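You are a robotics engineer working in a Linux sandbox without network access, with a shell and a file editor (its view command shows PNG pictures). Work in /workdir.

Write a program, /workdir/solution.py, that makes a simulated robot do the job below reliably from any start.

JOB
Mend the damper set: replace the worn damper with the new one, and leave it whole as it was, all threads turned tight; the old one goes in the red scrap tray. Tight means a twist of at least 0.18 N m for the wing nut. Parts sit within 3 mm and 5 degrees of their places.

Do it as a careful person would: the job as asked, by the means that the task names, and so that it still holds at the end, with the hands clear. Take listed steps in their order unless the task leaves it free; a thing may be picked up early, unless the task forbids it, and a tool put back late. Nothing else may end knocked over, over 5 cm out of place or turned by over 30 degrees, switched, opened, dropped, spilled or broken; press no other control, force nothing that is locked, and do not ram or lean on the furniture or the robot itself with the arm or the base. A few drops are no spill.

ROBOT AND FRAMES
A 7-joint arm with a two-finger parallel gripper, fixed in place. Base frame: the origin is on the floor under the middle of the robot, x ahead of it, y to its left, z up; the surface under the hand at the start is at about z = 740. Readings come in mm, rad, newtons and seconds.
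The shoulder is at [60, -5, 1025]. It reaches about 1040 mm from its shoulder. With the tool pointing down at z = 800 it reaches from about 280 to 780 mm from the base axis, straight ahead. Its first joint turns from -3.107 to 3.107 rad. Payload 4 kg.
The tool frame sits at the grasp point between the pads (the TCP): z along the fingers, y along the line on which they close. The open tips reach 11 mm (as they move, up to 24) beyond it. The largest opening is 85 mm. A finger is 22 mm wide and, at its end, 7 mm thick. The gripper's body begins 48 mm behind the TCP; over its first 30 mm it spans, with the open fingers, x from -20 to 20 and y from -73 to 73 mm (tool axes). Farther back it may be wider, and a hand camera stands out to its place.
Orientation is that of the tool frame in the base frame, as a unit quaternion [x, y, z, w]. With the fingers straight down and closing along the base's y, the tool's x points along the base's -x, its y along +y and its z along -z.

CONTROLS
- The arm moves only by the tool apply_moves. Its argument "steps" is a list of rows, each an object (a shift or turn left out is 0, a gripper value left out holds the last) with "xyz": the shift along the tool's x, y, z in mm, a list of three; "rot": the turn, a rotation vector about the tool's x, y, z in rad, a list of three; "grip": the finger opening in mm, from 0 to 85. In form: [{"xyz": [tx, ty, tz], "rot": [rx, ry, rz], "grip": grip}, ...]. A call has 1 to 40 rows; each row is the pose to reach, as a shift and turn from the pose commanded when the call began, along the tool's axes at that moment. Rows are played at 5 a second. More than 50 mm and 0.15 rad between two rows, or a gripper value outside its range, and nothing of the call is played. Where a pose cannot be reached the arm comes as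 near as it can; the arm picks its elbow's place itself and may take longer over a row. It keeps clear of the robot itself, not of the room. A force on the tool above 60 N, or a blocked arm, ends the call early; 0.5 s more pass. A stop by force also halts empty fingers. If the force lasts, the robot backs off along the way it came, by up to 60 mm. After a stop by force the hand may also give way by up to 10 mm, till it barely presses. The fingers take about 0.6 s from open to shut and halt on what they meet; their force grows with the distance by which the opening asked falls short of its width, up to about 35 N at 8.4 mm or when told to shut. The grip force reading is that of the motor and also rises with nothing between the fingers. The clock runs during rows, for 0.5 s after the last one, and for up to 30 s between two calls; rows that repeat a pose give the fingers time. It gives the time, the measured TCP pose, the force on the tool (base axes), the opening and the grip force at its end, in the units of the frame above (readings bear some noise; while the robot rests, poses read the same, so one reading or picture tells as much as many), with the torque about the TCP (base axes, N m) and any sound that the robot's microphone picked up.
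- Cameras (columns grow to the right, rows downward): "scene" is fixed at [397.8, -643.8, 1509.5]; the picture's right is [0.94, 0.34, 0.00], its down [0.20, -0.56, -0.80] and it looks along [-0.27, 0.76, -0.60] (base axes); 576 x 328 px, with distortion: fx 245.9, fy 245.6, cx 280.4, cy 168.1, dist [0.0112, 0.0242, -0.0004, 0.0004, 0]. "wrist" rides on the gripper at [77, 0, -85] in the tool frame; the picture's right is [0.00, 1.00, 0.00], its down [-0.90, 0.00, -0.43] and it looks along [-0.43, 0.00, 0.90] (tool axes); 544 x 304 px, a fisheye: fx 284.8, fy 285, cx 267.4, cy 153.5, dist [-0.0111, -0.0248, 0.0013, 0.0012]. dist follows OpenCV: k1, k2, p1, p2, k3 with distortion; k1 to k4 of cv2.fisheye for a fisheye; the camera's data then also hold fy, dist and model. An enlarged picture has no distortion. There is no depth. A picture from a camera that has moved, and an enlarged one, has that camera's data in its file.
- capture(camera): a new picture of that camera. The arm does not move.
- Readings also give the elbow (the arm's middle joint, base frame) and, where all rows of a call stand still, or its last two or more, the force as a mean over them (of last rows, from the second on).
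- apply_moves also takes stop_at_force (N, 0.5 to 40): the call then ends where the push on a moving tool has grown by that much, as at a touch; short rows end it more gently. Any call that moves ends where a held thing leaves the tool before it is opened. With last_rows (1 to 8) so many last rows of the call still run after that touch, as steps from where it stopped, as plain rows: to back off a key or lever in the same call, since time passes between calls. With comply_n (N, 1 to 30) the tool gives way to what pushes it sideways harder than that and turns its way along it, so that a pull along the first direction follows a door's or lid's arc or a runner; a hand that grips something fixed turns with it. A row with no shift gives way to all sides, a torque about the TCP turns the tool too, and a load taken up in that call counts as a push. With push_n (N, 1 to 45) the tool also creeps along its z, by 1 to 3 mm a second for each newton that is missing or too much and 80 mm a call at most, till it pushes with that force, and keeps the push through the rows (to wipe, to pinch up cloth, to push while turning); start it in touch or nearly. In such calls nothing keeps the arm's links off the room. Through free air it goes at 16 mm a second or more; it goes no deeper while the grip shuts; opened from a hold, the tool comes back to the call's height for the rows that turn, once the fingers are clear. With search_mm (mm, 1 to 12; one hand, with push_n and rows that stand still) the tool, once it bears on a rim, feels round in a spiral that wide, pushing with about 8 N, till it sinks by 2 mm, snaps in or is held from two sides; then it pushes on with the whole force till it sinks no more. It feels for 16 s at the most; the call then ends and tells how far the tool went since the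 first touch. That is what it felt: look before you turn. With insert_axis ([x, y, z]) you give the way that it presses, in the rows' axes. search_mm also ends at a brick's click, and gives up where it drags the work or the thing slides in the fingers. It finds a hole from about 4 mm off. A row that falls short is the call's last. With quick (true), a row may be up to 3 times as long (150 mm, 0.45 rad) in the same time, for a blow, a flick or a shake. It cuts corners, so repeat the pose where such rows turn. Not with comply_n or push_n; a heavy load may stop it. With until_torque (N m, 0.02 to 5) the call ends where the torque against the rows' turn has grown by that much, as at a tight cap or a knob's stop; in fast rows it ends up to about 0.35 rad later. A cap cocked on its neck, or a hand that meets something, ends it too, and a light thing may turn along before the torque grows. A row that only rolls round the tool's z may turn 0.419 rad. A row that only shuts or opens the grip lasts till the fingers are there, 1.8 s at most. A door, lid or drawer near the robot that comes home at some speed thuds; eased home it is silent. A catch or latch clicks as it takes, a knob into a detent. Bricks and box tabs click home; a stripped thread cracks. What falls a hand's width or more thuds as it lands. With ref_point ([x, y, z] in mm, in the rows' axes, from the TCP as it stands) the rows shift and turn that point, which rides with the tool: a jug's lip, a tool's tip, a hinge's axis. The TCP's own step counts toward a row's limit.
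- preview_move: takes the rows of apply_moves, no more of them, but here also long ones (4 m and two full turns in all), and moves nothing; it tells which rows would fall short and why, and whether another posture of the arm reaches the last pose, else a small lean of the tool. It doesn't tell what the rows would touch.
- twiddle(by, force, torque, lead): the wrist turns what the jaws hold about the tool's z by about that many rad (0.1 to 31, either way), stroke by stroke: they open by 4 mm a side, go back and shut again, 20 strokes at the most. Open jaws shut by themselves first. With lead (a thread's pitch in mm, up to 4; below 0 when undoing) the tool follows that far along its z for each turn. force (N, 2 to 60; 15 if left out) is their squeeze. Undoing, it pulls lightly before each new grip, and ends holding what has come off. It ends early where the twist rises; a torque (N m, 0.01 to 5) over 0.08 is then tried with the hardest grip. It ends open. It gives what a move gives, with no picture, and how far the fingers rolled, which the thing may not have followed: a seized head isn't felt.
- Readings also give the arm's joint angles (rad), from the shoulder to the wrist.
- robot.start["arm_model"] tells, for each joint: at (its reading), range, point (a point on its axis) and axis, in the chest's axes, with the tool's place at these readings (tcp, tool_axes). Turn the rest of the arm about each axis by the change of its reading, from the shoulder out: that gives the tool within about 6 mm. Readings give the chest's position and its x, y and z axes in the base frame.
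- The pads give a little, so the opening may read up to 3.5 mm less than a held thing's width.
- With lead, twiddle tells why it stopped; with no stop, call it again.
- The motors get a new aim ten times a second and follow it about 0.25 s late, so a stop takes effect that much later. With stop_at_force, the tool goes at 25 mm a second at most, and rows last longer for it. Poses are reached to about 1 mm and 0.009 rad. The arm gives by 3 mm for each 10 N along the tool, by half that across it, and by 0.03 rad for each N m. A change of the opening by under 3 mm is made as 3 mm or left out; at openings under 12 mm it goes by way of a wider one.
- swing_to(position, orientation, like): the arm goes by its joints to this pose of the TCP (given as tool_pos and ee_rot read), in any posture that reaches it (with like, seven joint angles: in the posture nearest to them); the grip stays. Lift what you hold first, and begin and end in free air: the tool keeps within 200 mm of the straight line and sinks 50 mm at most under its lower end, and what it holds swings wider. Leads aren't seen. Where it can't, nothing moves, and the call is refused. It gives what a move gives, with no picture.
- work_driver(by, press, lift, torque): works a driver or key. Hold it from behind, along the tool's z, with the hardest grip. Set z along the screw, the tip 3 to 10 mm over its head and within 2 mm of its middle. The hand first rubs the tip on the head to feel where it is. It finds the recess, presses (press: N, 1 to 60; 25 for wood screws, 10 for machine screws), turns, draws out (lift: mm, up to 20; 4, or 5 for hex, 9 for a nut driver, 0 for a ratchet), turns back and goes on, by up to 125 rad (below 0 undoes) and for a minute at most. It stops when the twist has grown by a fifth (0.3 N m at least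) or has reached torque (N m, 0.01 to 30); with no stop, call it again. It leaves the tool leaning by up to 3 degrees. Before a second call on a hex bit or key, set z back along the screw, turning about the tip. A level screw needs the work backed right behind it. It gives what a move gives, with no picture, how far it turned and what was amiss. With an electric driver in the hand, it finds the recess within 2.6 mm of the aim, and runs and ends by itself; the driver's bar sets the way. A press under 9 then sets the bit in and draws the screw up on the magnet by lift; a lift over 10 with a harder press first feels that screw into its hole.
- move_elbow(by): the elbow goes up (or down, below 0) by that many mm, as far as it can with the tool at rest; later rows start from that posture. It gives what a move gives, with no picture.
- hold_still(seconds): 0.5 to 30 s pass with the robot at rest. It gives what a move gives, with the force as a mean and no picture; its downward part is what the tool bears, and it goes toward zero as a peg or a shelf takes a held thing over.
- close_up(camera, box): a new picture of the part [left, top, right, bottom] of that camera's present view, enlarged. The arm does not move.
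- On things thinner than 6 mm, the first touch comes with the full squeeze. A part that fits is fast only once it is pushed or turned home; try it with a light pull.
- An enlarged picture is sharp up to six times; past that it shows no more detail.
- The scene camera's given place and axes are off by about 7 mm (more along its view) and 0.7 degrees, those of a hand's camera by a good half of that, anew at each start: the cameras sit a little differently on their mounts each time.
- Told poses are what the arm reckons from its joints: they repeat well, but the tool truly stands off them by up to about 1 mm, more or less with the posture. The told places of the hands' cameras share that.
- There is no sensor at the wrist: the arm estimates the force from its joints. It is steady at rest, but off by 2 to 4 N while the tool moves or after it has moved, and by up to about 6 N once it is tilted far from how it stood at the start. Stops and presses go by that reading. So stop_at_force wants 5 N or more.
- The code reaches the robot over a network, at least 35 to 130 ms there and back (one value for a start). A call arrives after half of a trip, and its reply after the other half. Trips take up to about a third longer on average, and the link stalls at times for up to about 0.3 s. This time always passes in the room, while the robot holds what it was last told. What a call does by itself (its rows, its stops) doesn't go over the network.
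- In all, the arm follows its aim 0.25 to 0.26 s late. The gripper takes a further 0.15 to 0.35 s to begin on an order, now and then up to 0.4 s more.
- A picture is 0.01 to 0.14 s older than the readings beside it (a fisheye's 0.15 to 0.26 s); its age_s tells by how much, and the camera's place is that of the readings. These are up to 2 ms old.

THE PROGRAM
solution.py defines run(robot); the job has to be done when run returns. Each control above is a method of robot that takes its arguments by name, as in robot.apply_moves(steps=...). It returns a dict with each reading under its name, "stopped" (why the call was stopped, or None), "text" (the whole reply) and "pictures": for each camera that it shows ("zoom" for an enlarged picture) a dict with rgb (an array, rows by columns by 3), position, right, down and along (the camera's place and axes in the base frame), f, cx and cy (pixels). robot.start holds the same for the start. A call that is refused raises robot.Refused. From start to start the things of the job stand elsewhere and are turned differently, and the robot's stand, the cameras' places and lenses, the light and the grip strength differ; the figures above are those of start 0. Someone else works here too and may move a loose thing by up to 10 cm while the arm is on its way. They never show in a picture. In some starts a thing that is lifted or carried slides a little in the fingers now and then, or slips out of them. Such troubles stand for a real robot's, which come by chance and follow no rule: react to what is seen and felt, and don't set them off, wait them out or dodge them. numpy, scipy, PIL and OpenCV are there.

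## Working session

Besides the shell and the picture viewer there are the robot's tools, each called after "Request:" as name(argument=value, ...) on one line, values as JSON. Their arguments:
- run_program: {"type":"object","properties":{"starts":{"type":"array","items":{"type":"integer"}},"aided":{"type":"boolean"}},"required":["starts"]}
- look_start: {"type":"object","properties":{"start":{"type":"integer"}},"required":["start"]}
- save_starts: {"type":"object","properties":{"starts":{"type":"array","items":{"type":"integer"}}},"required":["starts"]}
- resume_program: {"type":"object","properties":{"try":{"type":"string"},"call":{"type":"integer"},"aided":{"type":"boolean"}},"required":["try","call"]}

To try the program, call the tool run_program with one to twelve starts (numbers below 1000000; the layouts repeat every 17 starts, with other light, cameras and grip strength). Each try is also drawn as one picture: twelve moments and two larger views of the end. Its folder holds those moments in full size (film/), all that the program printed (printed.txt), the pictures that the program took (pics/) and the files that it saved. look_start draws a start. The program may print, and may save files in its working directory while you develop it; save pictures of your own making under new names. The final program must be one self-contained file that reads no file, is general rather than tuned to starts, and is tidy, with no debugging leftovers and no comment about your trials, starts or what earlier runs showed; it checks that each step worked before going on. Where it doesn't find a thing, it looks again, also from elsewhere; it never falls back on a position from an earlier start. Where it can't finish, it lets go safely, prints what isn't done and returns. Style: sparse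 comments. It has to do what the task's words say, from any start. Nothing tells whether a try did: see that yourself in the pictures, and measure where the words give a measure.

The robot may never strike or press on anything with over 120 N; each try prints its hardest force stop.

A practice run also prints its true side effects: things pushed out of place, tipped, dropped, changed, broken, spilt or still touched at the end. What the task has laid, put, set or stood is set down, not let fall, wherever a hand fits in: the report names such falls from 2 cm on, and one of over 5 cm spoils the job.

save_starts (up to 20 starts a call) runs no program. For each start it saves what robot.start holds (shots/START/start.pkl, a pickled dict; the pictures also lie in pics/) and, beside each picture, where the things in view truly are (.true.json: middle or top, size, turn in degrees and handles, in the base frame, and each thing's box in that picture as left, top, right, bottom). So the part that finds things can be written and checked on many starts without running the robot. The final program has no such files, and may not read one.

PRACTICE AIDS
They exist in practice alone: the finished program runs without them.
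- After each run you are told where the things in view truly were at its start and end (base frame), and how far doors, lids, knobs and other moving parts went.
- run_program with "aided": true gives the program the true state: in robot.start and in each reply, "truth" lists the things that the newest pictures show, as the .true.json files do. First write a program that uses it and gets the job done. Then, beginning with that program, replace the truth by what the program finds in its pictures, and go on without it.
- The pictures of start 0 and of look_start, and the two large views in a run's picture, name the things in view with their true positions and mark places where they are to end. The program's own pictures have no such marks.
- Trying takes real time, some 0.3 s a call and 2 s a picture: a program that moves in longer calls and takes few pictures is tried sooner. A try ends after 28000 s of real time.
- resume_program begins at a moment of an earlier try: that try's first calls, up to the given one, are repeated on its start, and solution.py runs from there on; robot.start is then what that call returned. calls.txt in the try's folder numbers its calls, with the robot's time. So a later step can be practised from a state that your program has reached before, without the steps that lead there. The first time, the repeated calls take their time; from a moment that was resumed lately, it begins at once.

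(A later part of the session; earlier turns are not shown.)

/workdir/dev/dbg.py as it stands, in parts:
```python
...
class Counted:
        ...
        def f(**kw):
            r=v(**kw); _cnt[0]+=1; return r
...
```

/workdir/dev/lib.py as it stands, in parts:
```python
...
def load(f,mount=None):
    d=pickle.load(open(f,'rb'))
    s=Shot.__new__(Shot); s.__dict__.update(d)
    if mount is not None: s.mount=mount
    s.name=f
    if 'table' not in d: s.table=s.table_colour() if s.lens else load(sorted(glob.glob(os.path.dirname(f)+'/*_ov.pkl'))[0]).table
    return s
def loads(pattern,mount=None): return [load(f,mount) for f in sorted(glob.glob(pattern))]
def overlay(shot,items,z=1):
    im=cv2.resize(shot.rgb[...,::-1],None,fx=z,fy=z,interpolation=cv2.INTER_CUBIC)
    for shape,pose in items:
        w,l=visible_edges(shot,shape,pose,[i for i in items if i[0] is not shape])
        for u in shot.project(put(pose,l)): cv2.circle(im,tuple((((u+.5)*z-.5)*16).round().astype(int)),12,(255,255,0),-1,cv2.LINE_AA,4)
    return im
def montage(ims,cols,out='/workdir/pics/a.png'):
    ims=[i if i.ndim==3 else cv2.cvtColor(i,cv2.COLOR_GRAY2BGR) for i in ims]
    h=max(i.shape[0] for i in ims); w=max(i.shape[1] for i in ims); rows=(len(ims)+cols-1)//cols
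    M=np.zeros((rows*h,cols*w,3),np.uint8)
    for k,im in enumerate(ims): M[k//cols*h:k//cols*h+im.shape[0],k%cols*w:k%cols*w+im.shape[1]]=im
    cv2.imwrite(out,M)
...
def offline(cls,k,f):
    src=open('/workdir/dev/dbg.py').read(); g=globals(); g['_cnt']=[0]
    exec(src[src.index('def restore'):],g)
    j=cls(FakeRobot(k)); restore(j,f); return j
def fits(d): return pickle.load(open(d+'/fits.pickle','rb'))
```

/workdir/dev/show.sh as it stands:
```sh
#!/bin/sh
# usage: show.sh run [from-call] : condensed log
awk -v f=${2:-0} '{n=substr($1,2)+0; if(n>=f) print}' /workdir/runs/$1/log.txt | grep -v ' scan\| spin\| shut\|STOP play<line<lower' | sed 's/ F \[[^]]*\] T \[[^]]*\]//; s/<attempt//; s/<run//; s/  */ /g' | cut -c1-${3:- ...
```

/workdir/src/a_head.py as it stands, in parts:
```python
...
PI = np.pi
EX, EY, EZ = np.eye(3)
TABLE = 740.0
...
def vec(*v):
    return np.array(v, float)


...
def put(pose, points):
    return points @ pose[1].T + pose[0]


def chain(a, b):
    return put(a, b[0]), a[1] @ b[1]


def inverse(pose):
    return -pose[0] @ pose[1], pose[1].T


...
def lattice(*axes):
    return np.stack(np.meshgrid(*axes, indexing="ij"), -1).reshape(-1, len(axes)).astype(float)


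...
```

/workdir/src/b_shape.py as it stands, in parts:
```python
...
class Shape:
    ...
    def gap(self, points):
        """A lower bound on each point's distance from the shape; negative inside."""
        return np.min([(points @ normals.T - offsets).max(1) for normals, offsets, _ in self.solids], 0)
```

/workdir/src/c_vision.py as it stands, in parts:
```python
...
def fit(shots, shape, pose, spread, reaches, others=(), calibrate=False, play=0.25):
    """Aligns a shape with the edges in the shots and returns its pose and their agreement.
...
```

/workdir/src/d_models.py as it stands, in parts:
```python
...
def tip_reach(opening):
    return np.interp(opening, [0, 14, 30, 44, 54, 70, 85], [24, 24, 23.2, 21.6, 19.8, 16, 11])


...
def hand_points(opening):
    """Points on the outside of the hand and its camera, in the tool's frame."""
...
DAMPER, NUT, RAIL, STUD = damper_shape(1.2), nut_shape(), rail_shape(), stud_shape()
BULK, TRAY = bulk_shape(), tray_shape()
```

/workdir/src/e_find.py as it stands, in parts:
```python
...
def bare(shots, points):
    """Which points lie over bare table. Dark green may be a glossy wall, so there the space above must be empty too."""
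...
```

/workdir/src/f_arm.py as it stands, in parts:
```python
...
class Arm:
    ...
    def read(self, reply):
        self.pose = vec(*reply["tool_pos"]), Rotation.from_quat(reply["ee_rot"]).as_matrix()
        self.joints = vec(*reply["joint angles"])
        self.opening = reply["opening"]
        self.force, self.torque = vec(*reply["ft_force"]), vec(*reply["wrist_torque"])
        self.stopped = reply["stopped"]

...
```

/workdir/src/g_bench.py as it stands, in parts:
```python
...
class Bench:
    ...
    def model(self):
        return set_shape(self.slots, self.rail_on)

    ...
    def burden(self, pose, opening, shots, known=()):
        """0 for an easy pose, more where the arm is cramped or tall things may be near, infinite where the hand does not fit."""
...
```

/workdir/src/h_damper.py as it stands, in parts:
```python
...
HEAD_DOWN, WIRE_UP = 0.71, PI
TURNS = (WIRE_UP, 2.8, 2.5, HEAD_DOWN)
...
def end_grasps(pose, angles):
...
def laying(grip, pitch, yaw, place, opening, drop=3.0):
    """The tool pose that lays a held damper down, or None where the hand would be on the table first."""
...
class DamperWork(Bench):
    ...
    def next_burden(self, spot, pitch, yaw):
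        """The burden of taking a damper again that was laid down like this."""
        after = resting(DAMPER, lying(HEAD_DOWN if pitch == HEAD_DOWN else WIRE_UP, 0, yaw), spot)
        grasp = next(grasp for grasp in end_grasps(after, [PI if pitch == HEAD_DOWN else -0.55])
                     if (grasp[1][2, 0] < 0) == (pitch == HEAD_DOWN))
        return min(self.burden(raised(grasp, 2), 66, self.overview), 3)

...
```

Request:
resume_program(try="024_start9", call=722, aided=true)

```text
start 9: the program ran to its end; ended at 1203 s after 140 calls; force stops 0; side effects: dm nut2 is still touched; picture: runs/025_start9/film.png
truly, at the start (base frame, mm): damper middle [580.0, 181.0, 802.0], turned -90.0 degrees; damper middle [580.0, 152.0, 802.0], turned -90.0 degrees; damper middle [580.0, 123.0, 802.0], turned -90.0 degrees; new damper middle [642.0, -96.0, 751.0], turned -109.0 degrees; damper middle [580.0, 65.0, 802.0], turned -90.0 degrees; damper middle [580.0, 36.0, 802.0], turned -90.0 degrees; damper rail middle [580.0, 110.0, 848.0], turned -90.0 degrees; wing nut middle [580.0, 218.0, 865.0], turned -90.0 degrees; wing nut middle [580.0, 2.0, 865.0], turned -90.0 degrees; worn damper middle [580.0, 94.0, 802.0], turned -90.0 degrees; red scrap tray top [461.0, 351.0, 744.0], turned 95.0 degrees; damper stand middle [502.0, -118.0, 766.0], turned -80.0 degrees; scrap tray middle [461.0, 351.0, 752.0], turned -85.0 degrees; key slip middle [590.0, -199.0, 757.0], turned 0.0 degrees
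truly, at the end (base frame, mm): damper middle [580.0, 181.0, 802.0], turned -90.0 degrees; damper middle [580.0, 152.0, 802.0], turned -90.0 degrees; damper middle [580.0, 123.0, 802.0], turned -90.0 degrees; new damper middle [435.0, -320.0, 751.0], turned -125.0 degrees; damper middle [580.0, 65.0, 802.0], turned -90.0 degrees; damper middle [580.0, 36.0, 802.0], turned -90.0 degrees; damper rail middle [580.0, 110.0, 848.0], turned -90.0 degrees; wing nut middle [431.0, 160.0, 749.0], turned 0.0 degrees; wing nut middle [580.0, 2.0, 865.0], turned -48.0 degrees; worn damper middle [463.0, 349.0, 755.0], turned -77.0 degrees; red scrap tray top [461.0, 351.0, 744.0], turned 95.0 degrees; damper stand middle [502.0, -118.0, 766.0], turned -80.0 degrees; key slip middle [590.0, -199.0, 757.0], turned 0.0 degrees; bass key block middle [562.0, -257.0, 784.0], turned -90.0 degrees; leaflet middle [869.0, 85.0, 873.0], turned -93.0 degrees; name board middle [765.0, -260.0, 770.0], turned 0.0 degrees
```

```bash
cd /workdir && cut -c1-300 runs/025_start9/log.txt | grep -v "431.0" | sed 's/ q \[[^]]*\]//; s/  */ /g' | tail -n +14 | awk 'NR<12 || NR>36'
```

```text
[745 1099s] spin 3.14 3.14 p [580.7 1.7 881.1] err [ 0.94 -0.7 -0.7 ] [ 0.08 0.08 -0.09] F [-0.2 1. 1.1] T [-0.11 -0.1 0.16] g 43.9 
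[746 1100s] shut p [579.9 2.1 880.6] err [ 0.14 -0.3 -1.2 ] [ 0.08 0.41 -0.09] F [-2.3 1.1 1.9] T [-0.11 0.07 0.12] g 13.0 
[748 1104s] spin -3.14 -3.14 p [579.8 2.2 880.2] err [ 0.04 -0.2 -1.1 ] [ 0.16 0. -0.74] F [-1.7 -3.6 1.1] T [-0.03 0.02 0.09] g 13.0 
[750 1108s] spin 3.14 3.14 p [580.5 2. 880.5] err [ 0.74 -0.4 -0.8 ] [-0.08 0.41 -0.25] F [-1.1 0.1 0.8] T [-0.01 -0.15 0.04] g 43.9 
[751 1110s] shut p [580. 2.4 880.3] err [ 0.24 0. -1. ] [-0.08 0.41 -0.09] F [-3. -0.3 0.6] T [ 0.07 -0.07 0.07] g 13.0 
[755 1112s] TRUE {'name': 'wing nut', 'centre': [580.0, 2.0, 866.0], 'yaw': 67.0, 'tilt': 0, 'foot_top_z': [857.0, 875.0]}
[755 1112s] SAVED nine
[756 1114s] spin -0.16 -0.16 p [580.1 2.4 880.3] err [ 0.34 0. -0.98] [-0.05 0.41 0.08] F [-0.4 1.3 0.2] T [-0.1 0.1 0.05] g 13.0 
[756 1114s] 236, 0.82] elbow: [338.8, -169.0, 1291.1] joints allow a turn about the tool's z of: [5.236, -2.443] chest position: [-0.1, 0.0, 1024.8] chest axes: [[1.0, 0.0, 0.0], [0.0, 1.0, 0.0], [0.0, 0.0, 1.0]]
[757 1114s] spin -0.16 -0.16 p [580.1 2.4 880.3] err [ 0.34 0. -0.95] [-0.02 0.41 -0.07] F [-0.5 0.3 0.6] T [ 0.17 -0.01 0.04] g 13.0 
[758 1115s] spin -0.16 -0.16 p [580.1 2.4 880.2] err [ 0.34 0. -1.02] [0.17 0.38 0.09] F [-0.9 -0.2 0.9] T [ 0.13 -0.13 -0.01] g 13.0 
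[786 1147s] spin -0.16 -0.16 p [579.9 2.2 880.4] err [ 0.14 -0.2 -0.23] [ 0.08 0.14 -0.18] F [-0.3 0.8 0.6] T [-0.03 -0.08 0.13] g 13.0 
[787 1148s] spin -0.16 -0.16 p [580. 2.2 880.4] err [ 0.24 -0.2 -0.2 ] [ 0.08 0.24 -0.3 ] F [-3.6 1. 1. ] T [-0.07 -0.23 0. ] g 13.0 
[788 1149s] spin -0.16 -0.16 p [580. 2.2 880.3] err [ 0.24 -0.2 -0.28] [ 0.1 0.24 -0.07] F [-0.4 0.9 0.2] T [-0.05 -0.08 0.05] g 13.0 
[789 1150s] spin -0.16 -0.16 p [580. 2.2 880.3] err [ 0.24 -0.2 -0.25] [ 0.23 0.23 -0.13] F [-3.3 1.9 1. ] T [-0.13 0.01 0.08] g 13.0 
[790 1151s] spin -0.16 -0.16 p [580. 2.2 880.2] err [ 0.24 -0.2 -0.33] [ 0.14 0.33 -0.2 ] F [-0.8 2.4 1.5] T [-0.19 -0.06 0.08] g 13.0 
[791 1152s] spin -0.16 -0.16 p [580. 2.2 880.2] err [ 0.24 -0.2 -0.3 ] [ 0.17 0.32 -0.08] F [-0.4 1.5 0.8] T [-0.29 -0.04 0.13] g 13.0 
[792 1153s] spin -0.16 -0.16 p [580. 2.2 880.2] err [ 0.24 -0.2 -0.28] [ 0.3 0.28 -0.07] F [0.1 1.4 1.1] T [-0.36 -0.04 0.17] g 13.0 
[793 1154s] spin -0.16 -0.16 p [580. 2.2 880.2] err [ 0.24 -0.2 -0.25] [0.21 0.29 0. ] F [0. 1. 0.4] T [-0.07 0.11 0.08] g 13.0 
[794 1154s] spin -0.16 -0.16 p [580. 2.2 880.1] err [ 0.24 -0.2 -0.33] [ 0.02 0.36 -0.17] F [1. 2.2 0.5] T [-0.21 0.2 0.1 ] g 13.0 
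[795 1156s] spin -0.16 -0.16 p [580. 2.2 880.1] err [ 0.24 -0.2 -0.3 ] [ 0.16 0.31 -0.25] F [0.2 0.5 2.1] T [-0.1 0. 0.11] g 13.0 
[796 1156s] spin -0.16 -0.16 p [580. 2.2 880.1] err [ 0.24 -0.2 -0.28] [ 0.18 0.29 -0.18] F [-1.2 1.4 1.5] T [-0.06 -0.22 -0.04] g 13.0 
[797 1157s] spin -0.16 -0.16 p [580. 2.2 880. ] err [ 0.24 -0.2 -0.35] [ 0.13 0.19 -0.11] F [-1.1 2.3 1.2] T [-0.22 -0.13 0.14] g 13.0 
[798 1159s] spin -0.16 -0.16 p [580. 2.2 880. ] err [ 0.24 -0.2 -0.33] [ 0.15 0.17 -0. ] F [-1.4 1.3 0.1] T [-0.14 -0.24 -0.03] g 13.0 
[799 1160s] spin -0.16 -0.16 p [580. 2.2 880. ] err [ 0.24 -0.2 -0.3 ] [ 0.32 0.32 -0.09] F [-3.6 1.1 -1. ] T [-0.02 -0.34 0.1 ] g 13.0 
[801 1166s] spin 3.14 3.14 p [580.4 2.2 879.9] err [ 0.64 -0.2 -0.4 ] [ 0.08 0.24 -0.09] F [-0.9 1.5 1.8] T [-0.17 -0.16 -0.02] g 43.9 
[802 1167s] shut p [579.7 2. 880.4] err [-0.06 -0.4 0.1 ] [-0. 0.32 -0.09] F [-3.3 1.4 1.3] T [-0.2 -0.11 0.05] g 13.0 
[804 1169s] spin -0.16 -0.16 p [579.7 2. 880.3] err [-0.06 -0.4 0.02] [ 0.02 0.32 -0.17] F [-1.7 0.8 1.8] T [ 0.1 -0.1 0.05] g 13.0 
[805 1170s] spin -0.16 -0.16 p [579.7 2. 880.3] err [-0.06 -0.4 0.05] [0.12 0.23 0.18] F [-1. 1.2 2.5] T [-0.13 -0.09 0.23] g 13.3 
[806 1171s] spin -0.16 -0.16 p [579.7 2.1 880.3] err [-0.06 -0.3 0.07] [0.14 0.22 0.09] F [-0.2 0.9 2. ] T [-0.02 0.09 0.26] g 13.3 
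[809 1172s] TRUE {'name': 'wing nut', 'centre': [580.0, 2.0, 865.0], 'yaw': 45.0, 'tilt': 0, 'foot_top_z': [856.0, 874.0]}
[810 1173s] spin -0.16 -0.16 p [579.6 1.8 880.3] err [-0.16 -0.6 0.1 ] [0.2 0.36 0.16] F [-1.4 1.5 1.7] T [-0.09 0.21 0.23] g 13.7 
[811 1174s] spin -0.16 -0.16 p [580.1 2.4 880.2] err [0.34 0. 0.02] [0.12 0.3 0.03] F [0.2 0.8 1.6] T [-0.02 0. 0.14] g 14.0 
[812 1175s] spin -0.16 -0.16 p [580. 2.3 880.2] err [ 0.24 -0.1 0.05] [ 0.15 0.29 -0.14] F [0.1 0.4 2.4] T [ 0.07 -0.04 0.01] g 14.0 
[813 1176s] spin -0.16 -0.16 p [580.1 2.3 880.1] err [ 0.34 -0.1 -0.03] [ 0.25 0.42 -0.29] F [-1.5 0.5 1.9] T [-0.07 -0.22 -0.02] g 13.7 
[814 1177s] spin -0.16 -0.16 p [580. 2.2 880.1] err [ 0.24 -0.2 -0. ] [0.19 0.26 0.28] F [-2.3 0.4 1.2] T [-0.05 -0.38 0.22] g 13.0 
[815 1178s] spin -0.16 -0.16 p [579.9 2.2 880.1] err [ 0.14 -0.2 0.02] [0.21 0.25 0.51] F [-0.9 0.5 2.3] T [-0.27 -0.11 0.28] g 13.3 
[818 1179s] TRUE {'name': 'wing nut', 'centre': [580.0, 2.0, 865.0], 'yaw': 34.0, 'tilt': 0, 'foot_top_z': [856.0, 874.0]}
[819 1180s] spin -0.16 -0.16 p [579.9 2.2 880.1] err [ 0.14 -0.2 0.05] [0.11 0.11 0.44] F [-0.3 1. -0.1] T [-0.18 0.02 0.56] g 13.3 
[822 1181s] TRUE {'name': 'wing nut', 'centre': [580.0, 2.0, 865.0], 'yaw': 25.0, 'tilt': 0, 'foot_top_z': [856.0, 874.0]}
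[823 1182s] spin -0.16 -0.16 p [579.8 2.2 880.1] err [ 0.04 -0.2 0.07] [0.01 0.11 0.95] F [-2.3 0.4 0.8] T [-0.05 -0.43 0.64] g 13.7 
[826 1183s] TRUE {'name': 'wing nut', 'centre': [580.0, 2.0, 865.0], 'yaw': 17.0, 'tilt': 0, 'foot_top_z': [856.0, 874.0]}
[827 1184s] spin -0.16 -0.16 p [579.8 2.2 880.1] err [ 0.04 -0.2 0.1 ] [-0.11 0.02 1.07] F [-0.7 0.2 2.6] T [-0.14 -0.02 0.68] g 14.0 
[830 1185s] TRUE {'name': 'wing nut', 'centre': [580.0, 2.0, 865.0], 'yaw': 9.0, 'tilt': 0, 'foot_top_z': [856.0, 874.0]}
[831 1186s] spin -0.16 -0.16 p [579.8 2.1 880.1] err [ 0.04 -0.3 0.12] [0.03 0.11 1.32] F [-0.8 0.3 0. ] T [-0.06 -0.43 0.78] g 14.0 
[834 1187s] TRUE {'name': 'wing nut', 'centre': [580.0, 2.0, 865.0], 'yaw': 1.0, 'tilt': 0, 'foot_top_z': [856.0, 874.0]}
[835 1188s] spin -0.16 -0.16 p [579.7 2.1 880. ] err [-0.06 -0.3 0.05] [0.04 0.11 1.31] F [-0.2 -1.1 1.8] T [0.02 0.03 1.04] g 14.4 
[838 1189s] TRUE {'name': 'wing nut', 'centre': [580.0, 2.0, 865.0], 'yaw': -8.0, 'tilt': 0, 'foot_top_z': [856.0, 874.0]}
[839 1190s] spin -0.16 -0.16 p [579.7 2.1 880. ] err [-0.06 -0.3 0.07] [0.04 0.11 1.83] F [-1.2 -0.2 4.2] T [-0.02 -0.44 1.15] g 14.8 
[842 1191s] TRUE {'name': 'wing nut', 'centre': [580.0, 2.0, 865.0], 'yaw': -16.0, 'tilt': 0, 'foot_top_z': [856.0, 874.0]}
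[843 1192s] spin -0.16 -0.16 p [579.5 2.2 880. ] err [-0.26 -0.2 0.1 ] [0.05 0.1 1.95] F [ 0. -0.6 2.3] T [ 0.1 -0.13 1.17] g 15.8 
[846 1193s] TRUE {'name': 'wing nut', 'centre': [580.0, 2.0, 865.0], 'yaw': -22.0, 'tilt': 0, 'foot_top_z': [856.0, 874.0]}
[847 1194s] spin -0.16 -0.16 p [579.8 2.1 879.9] err [ 0.04 -0.3 0.02] [0.02 0.26 2.08] F [-0.2 -1. 1.7] T [0.29 0.11 1.27] g 17.6 
[850 1195s] TRUE {'name': 'wing nut', 'centre': [580.0, 2.0, 865.0], 'yaw': -28.0, 'tilt': 0, 'foot_top_z': [856.0, 874.0]}
[851 1196s] spin -0.16 -0.16 p [579.6 2.1 879.9] err [-0.16 -0.3 0.05] [0.04 0.25 2.37] F [-1. -0.4 1.4] T [ 0. -0.26 1.45] g 18.7 
[854 1198s] TRUE {'name': 'wing nut', 'centre': [580.0, 2.0, 865.0], 'yaw': -34.0, 'tilt': 0, 'foot_top_z': [856.0, 874.0]}
[855 1199s] spin -0.16 -0.16 p [579.8 2. 879.9] err [ 0.04 -0.4 0.07] [0.15 0.17 2.03] F [-0.5 0.4 -0.2] T [-0.08 0.02 1.52] g 20.2 
[858 1200s] TRUE {'name': 'wing nut', 'centre': [580.0, 2.0, 865.0], 'yaw': -41.0, 'tilt': 0, 'foot_top_z': [856.0, 874.0]}
[859 1201s] spin -0.16 -0.16 p [579.6 2.1 880. ] err [-0.16 -0.3 0.2 ] [0.24 0.24 2.51] F [-0.7 -0.9 -1.5] T [ 0.1 -0.15 1.63] g 21.2 
[862 1202s] TRUE {'name': 'wing nut', 'centre': [580.0, 2.0, 865.0], 'yaw': -48.0, 'tilt': 0, 'foot_top_z': [856.0, 874.0]}
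```

```bash
cd /workdir && dev/show.sh 021_start2 0 200 | head -30; ls runs/021_start2 | grep -v pkl; echo; dev/show.sh 021_start11 0 200 | sed -n 5,32p; grep -c 'TROUBLE' runs/021_start11/log.txt; grep -h 'STOP' runs/*/log.txt | grep -v 'line<lower' | cut -c1-150 | head -30
```

```text
[11 22s] SWING go<view<spot_set p [ 623.2 156.3 1070.6] err [ 0.02 0.83 -0.26] [-0.13 -0.49 -0.27] g 85.3 q [ 0.34 0.35 0. 1.45 0.15 0.91 -0.33] 
[15 24s] fit spot_set<find_set<prepare SET [3] 0.58 [680.44 160.82 742.24] rv[-0. -0.3 -0. ] d [ 0.44 -3.18 2.24] [-0. -0.27 -0.05]
[15 24s] fit spot_set<find_set<prepare SET [3] 0.63 [680.41 160.5 741.87] rv[ 0.1 -0.2 -0.1] d [-0.03 -0.32 -0.37] [ 0.14 0.06 -0.02]
[15 24s] fit spot_set<find_set<prepare SET [3] 0.45 [680.32 160.67 741.84] rv[ -0.2 -0.3 179.9] d [-0.13 -0.15 -0.4 ] [ 0.17 -0.42 -0.04]
[34 49s] fit calibrate<prepare SET [4, 5, 6, 7, 8] 0.63 [680.1 159.62 740.59] rv[-0.1 -0.1 -0. ] d [-0.32 -0.88 0.59] [-0.14 -0.09 0.05]
[40 60s] go view<survey<prepare p [ 455.8 98.5 1071.6] err [ 0.7 -1.19 0.74] [ 0.22 -0.23 0.07] g 85.3 q [-0.04 -0.04 -0.37 1.92 0.17 0.84 -0.42] 
[46 66s] slot 2 front -380.0 frame [680.1 159.62 740.59] rv[-0.1 -0.1 -0. ] mount [-0.75 1.33 1.38 -0.13 -0.37 -1.95 1.35]
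[46 66s] SAVED surveyed
[62 90s] fit best:measure_damper<find_damper<ready_damper DAMPER [13, 14] 0.66 [704.29 -15.99 756.14] rv[ 10.5 121. 122.4]
[70 102s] spot new damper [470.12 249.68 740. ] [-210. 90. 0.]
[70 102s] TROUBLE turning_grasp<ready_damper there is no room to take the damper
[86 124s] fit best:measure_damper<find_damper<ready_damper DAMPER [18, 19] 0.63 [704.11 -16.13 755.88] rv[ 10.6 121. 122.7]
[94 136s] spot new damper [470.12 249.68 740. ] [-210. 90. 0.]
[94 136s] TROUBLE turning_grasp<ready_damper there is no room to take the damper
[111 158s] fit best:measure_damper<find_damper<ready_damper DAMPER [23, 24] 0.62 [704.19 -16.12 756.38] rv[ 10.7 121.1 122.8]
[118 170s] spot new damper [470.12 249.68 740. ] [-210. 90. 0.]
[118 170s] TROUBLE turning_grasp<ready_damper there is no room to take the damper
[134 191s] fit best:measure_damper<find_damper<ready_damper DAMPER [28, 29] 0.64 [704.08 -16.12 756.25] rv[ 10.7 121. 122.8]
[142 203s] spot new damper [470.12 249.68 740. ] [-210. 90. 0.]
[142 203s] TROUBLE turning_grasp<ready_damper there is no room to take the damper
[159 226s] fit best:measure_damper<find_damper<ready_damper DAMPER [33, 34] 0.63 [704.35 -16.17 756.33] rv[ 10.7 121.2 122.7]
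[167 240s] spot new damper [470.12 249.68 740. ] [-210. 90. 0.]
[167 240s] TROUBLE turning_grasp<ready_damper there is no room to take the damper
[183 262s] fit best:measure_damper<find_damper<ready_damper DAMPER [38, 39] 0.63 [703.98 -15.98 756.16] rv[ 10.6 121. 122.8]
[192 275s] spot new damper [470.12 249.68 740. ] [-210. 90. 0.]
[192 275s] TROUBLE turning_grasp<ready_damper there is no room to take the damper
[207 296s] fit best:measure_damper<find_damper<ready_damper DAMPER [43, 44] 0.63 [704.19 -16.11 756.44] rv[ 10.6 121.1 122.7]
[214 307s] spot new damper [470.12 249.68 740. ] [-210. 90. 0.]
[214 307s] TROUBLE turning_grasp<ready_damper there is no room to take the damper
[230 330s] fit best:measure_damper<find_damper<ready_damper DAMPER [48, 49] 0.66 [704.1 -16.06 756.06] rv[ 10.7 121.1 122.8]
calls.txt
film
film.png
fits.pickle
log.txt
pics
printed.txt
solution.py
state_surveyed_46.pickle

[39 60s] slot 2 front -375.0 frame [630.26 261.53 739.78] rv[ 0.1 -0.2 0.2] mount [-7.59 1.35 1.3 2.48 13. -9.96 1.59]
[39 60s] SAVED surveyed
[54 82s] fit best:measure_damper<find_damper<ready_damper DAMPER [13, 14] 0.52 [498.86 65.5 754.24] rv[ 60. -83.1 -85.3]
[62 94s] spot new damper [359.93 380.79 740. ] [-270. 120. 0.]
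[68 102s] fit reach_for<take<ready_damper DAMPER [17] 0.5 [497.31 66.31 754.59] rv[ 59.2 -82.5 -85.3] d [-1.55 0.81 0.35] [-0.16 0.83 0.18]
[70 105s] lower reach_for<take<ready_damper left 0.0 p [501.5 64.7 765. ] err [-0.31 0.36 -0.12] [ 0.08 0.24 -0.41] g 66.0 q [ 0.02 0.97 0.01 1.38 -0.21 1.24 -0.24] 
[77 111s] fit look_in_hand<ready_damper DAMPER [18] 0.56 [ 0.45 0.25 11.74] rv[-50.1 -48.7 79.9] d [-0.49 0.92 -0.18] [-0.54 0.16 -0.76]
[84 128s] lower lay<ready_damper left 4.9 p [361.3 377.5 762.7] err [0.2 0.1 0. ] [0. 0. 0.] g 54.5 q [ 0.71 0.78 -0.04 1.77 -0.4 0.6 1.75] 
[86 130s] let go new damper [359.51 380.34 751.43] rv[126.3 38.3 17.5]
[101 155s] fit best:measure_damper<find_damper<ready_damper DAMPER [20, 21] 0.56 [358.66 381.22 751.76] rv[129.7 38. 15.9]
[110 171s] fit reach_for<take<ready_damper DAMPER [23] 0.59 [358.79 380.55 752.09] rv[128.5 37.7 16.1] d [ 0.13 -0.67 0.33] [-1.1 -0.6 -0.02]
[112 174s] lower reach_for<take<ready_damper left 0.0 p [360.7 378.2 763. ] err [ 0.15 0.36 -0.65] [-0.08 -0.19 -0.22] g 66.3 q [ 0.51 0.81 -0.3 1.8 -0.16 0.52 1.56] 
[119 181s] fit look_in_hand<ready_damper DAMPER [24] 0.71 [ 0.38 -0.1 11.55] rv[-49.4 -50.7 78.7] d [-0.18 -0.24 -0.16] [ 1.12 0.06 -0.4 ]
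[125 188s] lower lay<ready_damper left 5.8 p [362. 378.6 763.4] err [0.1 0.4 0. ] [ 0.15 0.05 -0.01] g 54.1 q [ 0.55 0.79 -0.28 1.8 -0.12 0.52 1.51] 
[127 190s] let go new damper [360.19 381.44 752.34] rv[125.9 38.4 17.4]
[143 218s] fit best:measure_damper<find_damper<ready_damper DAMPER [26, 27] 0.56 [360.03 381.95 751.15] rv[129.4 39. 16.3]
[152 234s] fit reach_for<take<ready_damper DAMPER [29] 0.54 [360.09 381.23 751.25] rv[129.5 38.9 16.3] d [ 0.06 -0.72 0.1 ] [ 0.02 -0.02 -0.03]
[154 236s] lower reach_for<take<ready_damper left 0.0 p [362.1 379.2 762.8] err [ 0.21 0.64 -0.87] [0.28 0.03 0.3 ] g 66.3 q [ 0.51 0.81 -0.29 1.78 -0.18 0.54 1.6 ] 
[161 243s] fit look_in_hand<ready_damper DAMPER [30] 0.73 [-1.01 -0.16 11.82] rv[-48.7 -49.5 79.1] d [-0.28 -0.19 -0.17] [ 0.83 0.13 -0.24]
[167 251s] lower lay<ready_damper left 5.3 p [361.1 379.4 763.6] err [0.1 0.1 0. ] [0. 0. 0.] g 54.1 q [ 0.59 0.79 -0.24 1.79 -0.13 0.53 1.51] 
[169 253s] let go new damper [360.02 380.92 751.88] rv[126. 38.4 17.3]
[184 278s] fit best:measure_damper<find_damper<ready_damper DAMPER [32, 33] 0.47 [360.47 380.21 751.77] rv[121.7 37.1 17.3]
[186 283s] go view<measure_damper<find_damper p [322.9 386.3 904.4] err [-0.03 -0.53 -1.47] [-0.41 -0.23 0.1 ] g 85.1 q [ 1.56 0.47 0.42 1.91 0.39 0.67 -1.47] 
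[194 294s] fit reach_for<take<ready_damper DAMPER [35] 0.56 [360.96 379.82 751.92] rv[121.4 37.8 18. ] d [ 0.49 -0.39 0.15] [-0.02 -0.3 0.81]
[196 297s] lower reach_for<take<ready_damper left 0.0 p [361.9 379.6 762.2] err [ 0.61 -0.1 -0.37] [ 0.14 -0.09 -0.07] g 66.3 q [ 0.67 0.82 -0.33 1.7 0.33 0.69 1. ] 
[203 303s] fit look_in_hand<ready_damper DAMPER [36] 0.77 [-1.14 -0.15 9.89] rv[-43.3 -43.5 82.9] d [-0.76 -0.49 -0.18] [ 0.44 -0.41 0.22]
[209 311s] lower lay<ready_damper left 5.6 p [360.4 380.1 762.1] err [-0.2 -0.9 0.1] [ 0.16 0.04 -0.06] g 54.1 q [ 0.63 0.8 -0.32 1.76 0.23 0.57 0.93] 
[211 313s] let go new damper [360.28 379.89 752.15] rv[128.7 25.6 11.8]
8
[71 103s] STOP play<line<go stopped in row 4: the held thing left the tool; the commanded pose is now the measured one
[144 234s] STOP play<line<rise stopped in row 3: the held thing left the tool; the commanded pose is now the measured one
[811 1315s] STOP play<line<go stopped in row 6: the held thing left the tool; the commanded pose is now the measured one
```

```bash
cd /workdir && cat > dev/t1.py <<'EOF'
exec(open('/workdir/dev/lib.py').read())
d='/workdir/runs/021_start2'
j=offline(Job,2,d+'/state_surveyed_46.pickle')
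F=[f for f in fits(d) if f[1].startswith('best:measure')][0]
pose=F[4][0]
S=[load(glob.glob(f'{d}/{n:03d}_*.pkl')[0]) for n in (13,14,15)]
print(put(inverse(j.bench),pose[0]),pose[1])
def why(self,pose,opening,shots):
    ease, wrist = self.arm.model.ease(pose), put(inverse(self.bench), self.arm.model.wrist(pose))
    local = hand_points(round(opening))
    points, margin = put(pose, local), 0.8 + 0.045 * (tip_reach(opening) - local[:, 2])
    height = points[:, 2] - TABLE
    unknown = (height < 110)
    inner = put(inverse(self.frame), points)
    g=(BULK.gap(inner)-margin).min()
    unknown &= BULK.gap(inner * [1, 1, 0] + EZ) > 8
    unknown[unknown] = ~bare(shots, points[unknown])
    return f'ease {ease:.2f} wx {wrist[0]:.0f} table {(height-margin+1).min():.1f} bulk {g:.1f} unk {unknown.sum()} low {height[unknown].min(initial=999):.0f} at {points[unknown][height[unknown].argmin()] if unknown.any() else None}'
for a in np.arange(-PI,PI,0.14):
    for g in end_grasps(pose,[a]):
        grip=chain(inverse(g),pose)
        ok=[p for p in TURNS if laying(grip,p,0,TABLE*EZ,54)]
        if ok: print(f'{a:.2f}',ok[0],f'tilt {np.degrees(np.arccos(-g[1][2,2])):.0f}',why(j,g,66,S))
ims=[overlay(s,[(DAMPER,pose)]) for s in S]
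cells=lattice(np.arange(560,860,3),np.arange(-160,140,3),[TABLE+30])
m=bare(S,cells).reshape(100,100)[::-1,::-1]
ims.append(cv2.resize(np.uint8(m)*255,None,fx=4,fy=4,interpolation=0))
montage(ims,2)
EOF
python3 dev/t1.py
```

```text
[  24.24 -175.61   16.14] [[-0.98 -0.01  0.18]
 [ 0.18 -0.01  0.98]
 [-0.01  1.    0.01]]
1.20 0.71 tilt 21 ease 0.60 wx 42 table 6.5 bulk -20.3 unk 15 low 14 at [735.04 -34.23 754.46]
1.20 0.71 tilt 21 ease 0.60 wx 43 table 10.2 bulk -20.5 unk 9 low 18 at [742.16 -34.08 758.25]
1.34 0.71 tilt 13 ease 0.72 wx 35 table 7.7 bulk -15.5 unk 18 low 13 at [735.12 -33.85 752.74]
1.34 0.71 tilt 13 ease 0.72 wx 35 table 11.6 bulk -15.4 unk 16 low 17 at [742.14 -34.23 756.69]
1.48 0.71 tilt 5 ease 0.82 wx 27 table 9.1 bulk -12.0 unk 34 low 11 at [742.13 -34.49 751.14]
1.48 0.71 tilt 5 ease 0.81 wx 27 table 13.1 bulk -12.0 unk 33 low 15 at [742.16 -34.17 755.12]
1.48 0.71 tilt 5 ease 0.82 wx 27 table 9.1 bulk -4.2 unk 34 low 11 at [742.13 -34.49 751.14]
1.48 0.71 tilt 5 ease 0.81 wx 27 table 13.1 bulk -4.2 unk 33 low 15 at [742.16 -34.17 755.12]
1.62 0.71 tilt 3 ease 0.84 wx 19 table 9.3 bulk -9.3 unk 48 low 10 at [742.29 -33.66 749.59]
1.62 0.71 tilt 3 ease 0.85 wx 19 table 13.3 bulk -9.0 unk 44 low 14 at [742.22 -33.89 753.58]
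1.62 0.71 tilt 3 ease 0.84 wx 19 table 9.3 bulk -0.8 unk 52 low 10 at [742.29 -33.66 749.59]
1.62 0.71 tilt 3 ease 0.85 wx 19 table 13.3 bulk -0.9 unk 48 low 14 at [742.22 -33.89 753.58]
1.76 0.71 tilt 11 ease 0.83 wx 11 table 7.9 bulk 4.2 unk 61 low 14 at [742.24 -33.79 754.05]
1.76 0.71 tilt 11 ease 0.83 wx 11 table 11.8 bulk 5.0 unk 60 low 15 at [742.2  -33.98 755.03]
1.76 0.71 tilt 11 ease 0.83 wx 11 table 7.9 bulk -1.3 unk 62 low 14 at [742.24 -33.79 754.05]
1.76 0.71 tilt 11 ease 0.83 wx 11 table 11.8 bulk -1.4 unk 62 low 15 at [742.2  -33.98 755.03]
1.90 0.71 tilt 19 ease 0.84 wx 3 table 6.6 bulk 18.4 unk 80 low 18 at [735.05 -34.08 758.19]
1.90 0.71 tilt 19 ease 0.85 wx 3 table 10.4 bulk 19.7 unk 84 low 14 at [742.26 -33.7  753.52]
1.90 0.71 tilt 19 ease 0.84 wx 3 table 6.6 bulk -1.9 unk 73 low 18 at [735.05 -34.08 758.19]
1.90 0.71 tilt 19 ease 0.85 wx 3 table 10.4 bulk -2.2 unk 76 low 14 at [742.26 -33.7  753.52]
2.04 0.71 tilt 28 ease 0.88 wx -4 table 5.5 bulk 20.2 unk 99 low 16 at [735.03 -34.22 756.45]
2.04 0.71 tilt 28 ease 0.87 wx -4 table 9.1 bulk 22.1 unk 104 low 15 at [742.1  -34.56 754.72]
2.04 0.71 tilt 28 ease 0.88 wx -4 table 5.5 bulk 9.0 unk 80 low 16 at [735.03 -34.22 756.45]
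2.04 0.71 tilt 28 ease 0.87 wx -4 table 9.1 bulk 10.9 unk 82 low 15 at [742.1  -34.56 754.72]
2.18 0.71 tilt 36 ease 0.81 wx -10 table 4.7 bulk 20.3 unk 112 low 15 at [735.06 -34.12 754.71]
2.18 0.71 tilt 36 ease 0.80 wx -11 table 7.9 bulk 22.6 unk 122 low 13 at [742.17 -34.22 753.13]
2.18 0.71 tilt 36 ease 0.81 wx -10 table 4.7 bulk 20.3 unk 87 low 15 at [735.06 -34.12 754.71]
2.18 0.71 tilt 36 ease 0.80 wx -11 table 7.9 bulk 22.6 unk 94 low 13 at [742.17 -34.22 753.13]
2.32 0.71 tilt 44 ease 0.72 wx -16 table 4.0 bulk 20.6 unk 128 low 13 at [735.13 -33.78 753.01]
2.32 0.71 tilt 44 ease 0.72 wx -17 table 6.9 bulk 23.3 unk 137 low 12 at [742.28 -33.67 751.6 ]
2.32 0.71 tilt 44 ease 0.72 wx -16 table 4.0 bulk 20.6 unk 106 low 13 at [735.13 -33.78 753.01]
2.32 0.71 tilt 44 ease 0.72 wx -17 table 6.9 bulk 23.3 unk 113 low 12 at [742.28 -33.67 751.6 ]
2.46 0.71 tilt 52 ease 0.63 wx -22 table -0.0 bulk 21.2 unk 147 low 4 at [ 668.03 -138.1   744.17]
2.46 0.71 tilt 52 ease 0.62 wx -22 table 2.5 bulk 24.3 unk 145 low 7 at [ 667.46 -141.18  746.66]
2.46 0.71 tilt 52 ease 0.63 wx -22 table 3.6 bulk 21.2 unk 122 low 11 at [742.14 -34.45 751.41]
2.46 0.71 tilt 52 ease 0.62 wx -22 table 6.1 bulk 24.3 unk 123 low 14 at [734.68 -36.29 753.85]
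2.60 0.71 tilt 60 ease 0.52 wx -26 table -17.6 bulk 22.0 unk 147 low -13 at [ 668.66 -135.27  726.62]
2.60 0.71 tilt 60 ease 0.51 wx -27 table -15.6 bulk 25.4 unk 161 low -11 at [ 668.03 -138.66  728.65]
2.60 0.71 tilt 60 ease 0.52 wx -26 table 3.5 bulk 22.0 unk 127 low 10 at [742.29 -33.66 749.86]
2.60 0.71 tilt 60 ease 0.51 wx -27 table 5.5 bulk 25.4 unk 138 low 12 at [734.78 -35.8  751.84]
```

View /workdir/pics/a.png

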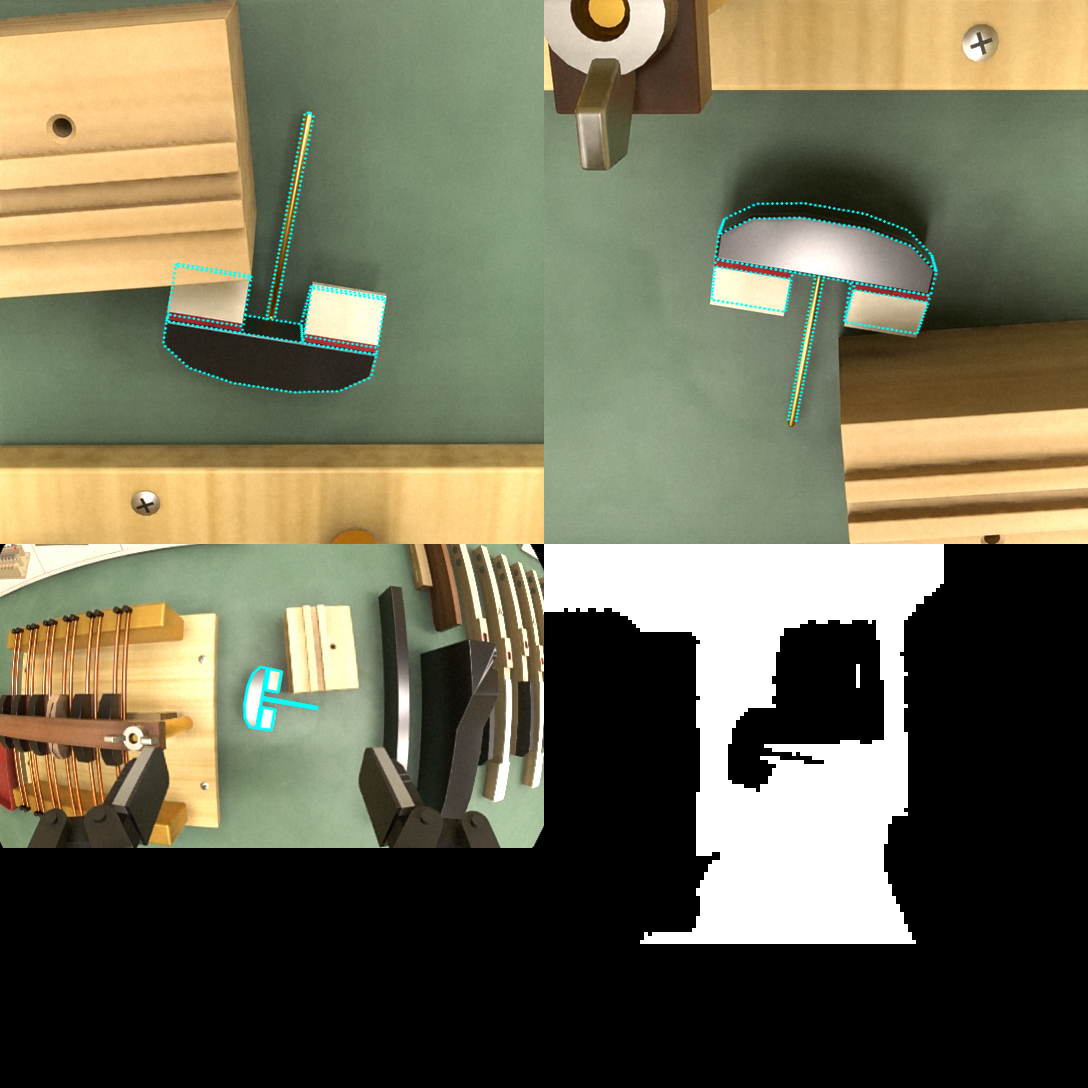

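```bash
cd /workdir && cat > dev/t2.py <<'EOF'
exec(open('/workdir/dev/lib.py').read())
src=open('/workdir/dev/t1.py').read(); exec(src[src.index('def why'):src.index('for a in')])
d='/workdir/runs/021_start11'
j=offline(Job,11,glob.glob(d+'/state_surveyed*')[0])
F=[f for f in fits(d) if f[1].startswith('best:measure')][1]
pose=F[4][0]
S=[load(glob.glob(f'{d}/{n:03d}_*.pkl')[0]) for n in (20,21,22)]
print(put(inverse(j.bench),pose[0]),pose[1])
spot=vec(359.93,380.79,740)
print([round(j.next_burden(spot,HEAD_DOWN,y),2) for y in np.arange(16)*PI/8])
print([round(j.next_burden(spot,WIRE_UP,y),2) for y in np.arange(16)*PI/8])
for a in np.arange(1.8,3.6,0.07):
    for g in end_grasps(pose,[a]):
        grip=chain(inverse(g),pose)
        ok=[p for p in TURNS if laying(grip,p,0,TABLE*EZ,54)]
        if ok and ok[0]>1: print(f'{a:.2f}',ok[0],f'tilt {np.degrees(np.arccos(-g[1][2,2])):.0f}',why(j,g,66,S),j.burden(g,66,S))
ims=[overlay(s,[(DAMPER,pose)]) for s in S]
cells=lattice(np.arange(210,510,3),np.arange(230,530,3),[TABLE+30])
m=bare(S,cells).reshape(100,100)[::-1,::-1]
ims.append(cv2.resize(np.uint8(m)*255,None,fx=4,fy=4,interpolation=0))
montage(ims,2)
EOF
python3 dev/t2.py
```

```text
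[-271.27  120.43   11.76] [[ 0.84  0.38  0.39]
 [ 0.54 -0.59 -0.6 ]
 [-0.    0.72 -0.7 ]]
[np.float64(0.82), np.float64(0.0), np.float64(0.0), np.float64(0.0), np.float64(0.0), 3, 3, 3, np.float64(0.41), np.float64(0.0), np.float64(0.0), 3, 3, 3, 3, 3]
[3, np.float64(0.51), np.float64(0.0), np.float64(0.39), 3, np.float64(0.91), 3, 3, 3, np.float64(0.9), np.float64(0.17), 3, 3, 3, 3, 3]
2.99 2.5 tilt 37 ease 0.72 wx -376 table 3.9 bulk 118.0 unk 23 low 41 at [295.72 505.53 781.04] inf
3.06 2.5 tilt 41 ease 0.64 wx -385 table 3.7 bulk 119.4 unk 24 low 27 at [300.72 497.66 766.66] inf
3.13 2.5 tilt 45 ease 0.57 wx -394 table 3.6 bulk 120.7 unk 26 low 18 at [300.34 498.22 757.9 ] inf
3.20 2.5 tilt 49 ease 0.50 wx -403 table 3.5 bulk 122.1 unk 32 low 9 at [300.3  498.25 749.07] inf
3.20 2.5 tilt 49 ease 0.40 wx -403 table 3.5 bulk 122.1 unk 16 low 57 at [303.47 512.04 797.24] inf
3.27 2.5 tilt 53 ease 0.42 wx -410 table -4.0 bulk 123.3 unk 34 low 0 at [300.61 497.74 740.19] inf
3.27 2.5 tilt 53 ease 0.39 wx -410 table 3.3 bulk 123.3 unk 20 low 48 at [301.97 514.34 787.56] inf
3.34 2.5 tilt 57 ease 0.35 wx -417 table -12.9 bulk 124.5 unk 34 low -7 at [294.81 506.76 733.08] inf
3.34 2.5 tilt 57 ease 0.35 wx -417 table 3.1 bulk 124.5 unk 23 low 27 at [309.89 501.89 766.81] inf
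3.41 2.5 tilt 61 ease 0.28 wx -424 table -21.7 bulk 125.7 unk 35 low -17 at [295.75 505.26 723.42] inf
3.41 2.5 tilt 61 ease 0.28 wx -424 table 3.0 bulk 125.7 unk 25 low 18 at [309.54 502.41 757.93] inf
```

View /workdir/pics/a.png

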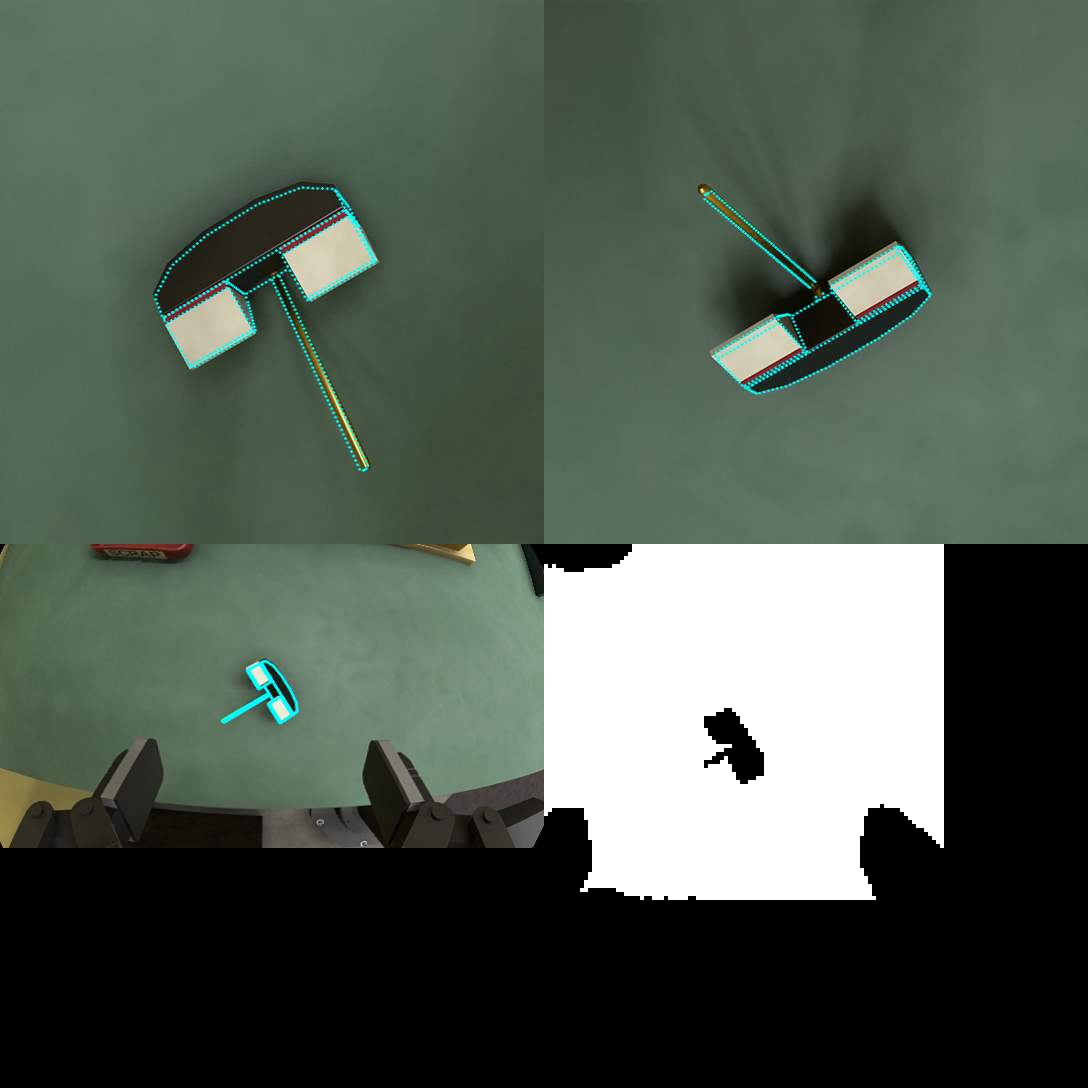

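```bash
cd /workdir && cat > dev/t3.py <<'EOF'
exec(open('/workdir/dev/lib.py').read())
for d,k in (('021_start11',11),('021_start2',2),('020_start5',5),('017_start9',9)):
    d='/workdir/runs/'+d
    j=offline(Job,k,glob.glob(d+'/state_surveyed*')[0])
    m=j.arm.mount.copy()
    S=loads(d+'/*_calibrate.pkl',m)
    print(d,m*[1,1,1,1e3,1e3,1e3,1e3],[round(f[4][1],2) for f in fits(d) if f[1].startswith('calib')])
    fr=j.frame
    for it in range(2):
        fr,sc=fit(S,j.model,fr,(8,8,.6,.002,.002,.03),(3,2,1.5,1,.7,.5),calibrate=True)
        print('  ',m*[1,1,1,1e3,1e3,1e3,1e3],round(sc,2),fr[0])
    print('  single',[round(fit([s],j.model,fr,(2,2,2,.01,.01,.01),(1.5,1,.7,.5))[1],2) for s in S],[ (fit([s],j.model,fr,(2,2,2,.01,.01,.01),(1.5,1,.7,.5))[0][0]-fr[0]).round(1) for s in S])
EOF
python3 dev/t3.py; head -8 runs/021_start11/log.txt | cut -c1-200
```

```text
/workdir/runs/021_start11 [-7.59  1.35  1.3   2.48 13.   -9.96  1.59] [np.float64(0.4)]
   [-7.26  1.65  5.32  1.82  1.4  -7.06  0.12] 0.63 [629.75 260.82 739.62]
   [-6.57  1.55  5.55  1.49 -1.21 -7.95  3.56] 0.67 [629.63 260.56 739.48]
  single [np.float64(0.7), np.float64(0.67), np.float64(0.76), np.float64(0.61), np.float64(0.62)] [array([-0.1,  0.1, -0.3]), array([ 0.2, -0.3, -0.3]), array([-0.1,  0.2,  0.2]), array([-0.1, -0. ,  0.1]), array([ 0. ,  0.4, -0.1])]
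/workdir/runs/021_start2 [-0.75  1.33  1.38 -0.13 -0.37 -1.95  1.35] [np.float64(0.63)]
   [-0.98  1.54  1.05  0.31 -0.01 -1.8  -0.41] 0.69 [680.04 159.52 741.16]
   [-0.97  1.55  0.75  0.37  0.18 -1.9  -0.32] 0.7 [680.04 159.5  741.37]
  single [np.float64(0.67), np.float64(0.7), np.float64(0.72), np.float64(0.61), np.float64(0.81)] [array([-0.2,  0. , -0.2]), array([ 0. , -0.2, -0. ]), array([-0.1, -0.1,  0. ]), array([0.1, 0.2, 0.5]), array([-0. ,  0. , -0.3])]
/workdir/runs/020_start5 [ 3.52  3.18 -3.4   3.18  5.48  3.99  4.7 ] [np.float64(0.6)]
   [ 3.26  3.16 -3.08  2.09  6.27  5.85  3.62] 0.6 [630.41 109.94 739.98]
   [ 3.26  3.16 -2.99  2.33  6.25  5.26  2.97] 0.62 [630.43 109.92 740.11]
  single [np.float64(0.63), np.float64(0.66), np.float64(0.53), np.float64(0.53), np.float64(0.78)] [array([-0.3,  0.1, -0.3]), array([-0.3, -0.3, -0.4]), array([ 0.4, -0. , -0.2]), array([-0.1, -0.1,  0.8]), array([ 0.3,  0.3, -0.1])]
/workdir/runs/017_start9 [-4.51 -1.98  9.78 -6.93 -0.34  3.96  0.04] [np.float64(0.61)]
   [-4.65 -1.99  9.87 -6.94  0.13  3.97 -0.1 ] 0.6 [579.59 110.   739.44]
   [-4.7  -2.07 10.   -7.    0.1   3.76 -0.61] 0.59 [579.59 109.94 739.42]
  single [np.float64(0.59), np.float64(0.54), np.float64(0.68), np.float64(0.6), np.float64(0.61)] [array([-0.1, -0. , -0.3]), array([ 0.1, -0.3,  0.2]), array([-0.3,  0.1, -0.1]), array([0. , 0.1, 0.1]), array([ 0.1, -0.2,  0.1])]
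[2 1s]   scan hints<find_set<prepare 0 [(0.94, array([585., 513.]))]
[2 1s]   scan hints<find_set<prepare 0 [(0.46, array([ 730., -140.])), (0.44, array([640., 256.])), (0.43, array([ 610., -152.]))]
[6 11s]   scan spot_set<find_set<prepare 2 [(0.91, array([638., 260.]))]
[8 13s]   fit spot_set<find_set<prepare SET [3] 0.59 [634.55 262.35 747.78] rv[ 0.1 -0.3 -0.4] d [-3.45  2.35  7.78] [ 0.08 -0.26 -0.44]
[8 13s]   fit spot_set<find_set<prepare SET [3] 0.72 [634.49 262.53 747.98] rv[-0.1 -0.2 -0.5] d [-0.06  0.18  0.2 ] [-0.16  0.05 -0.06]
[8 13s]   fit spot_set<find_set<prepare SET [3] 0.44 [634.4  262.06 747.41] rv[ -0.2  -0.5 179.5] d [-0.15 -0.29 -0.37] [ 0.42 -0.38 -0.02]
[26 39s]   fit calibrate<prepare<run SET [4, 5, 6, 7, 8] 0.4 [630.26 261.53 739.78] rv[ 0.1 -0.2  0.2] d [-4.23 -1.   -0.22] [ 0.09 -0.19  0.65]
[39 60s] slot 2 front -375.0 frame [630.26 261.53 739.78] rv[ 0.1 -0.2  0.2] mount [-7.59  1.35  1.3   2.48 13.   -9.96  1.59]
```

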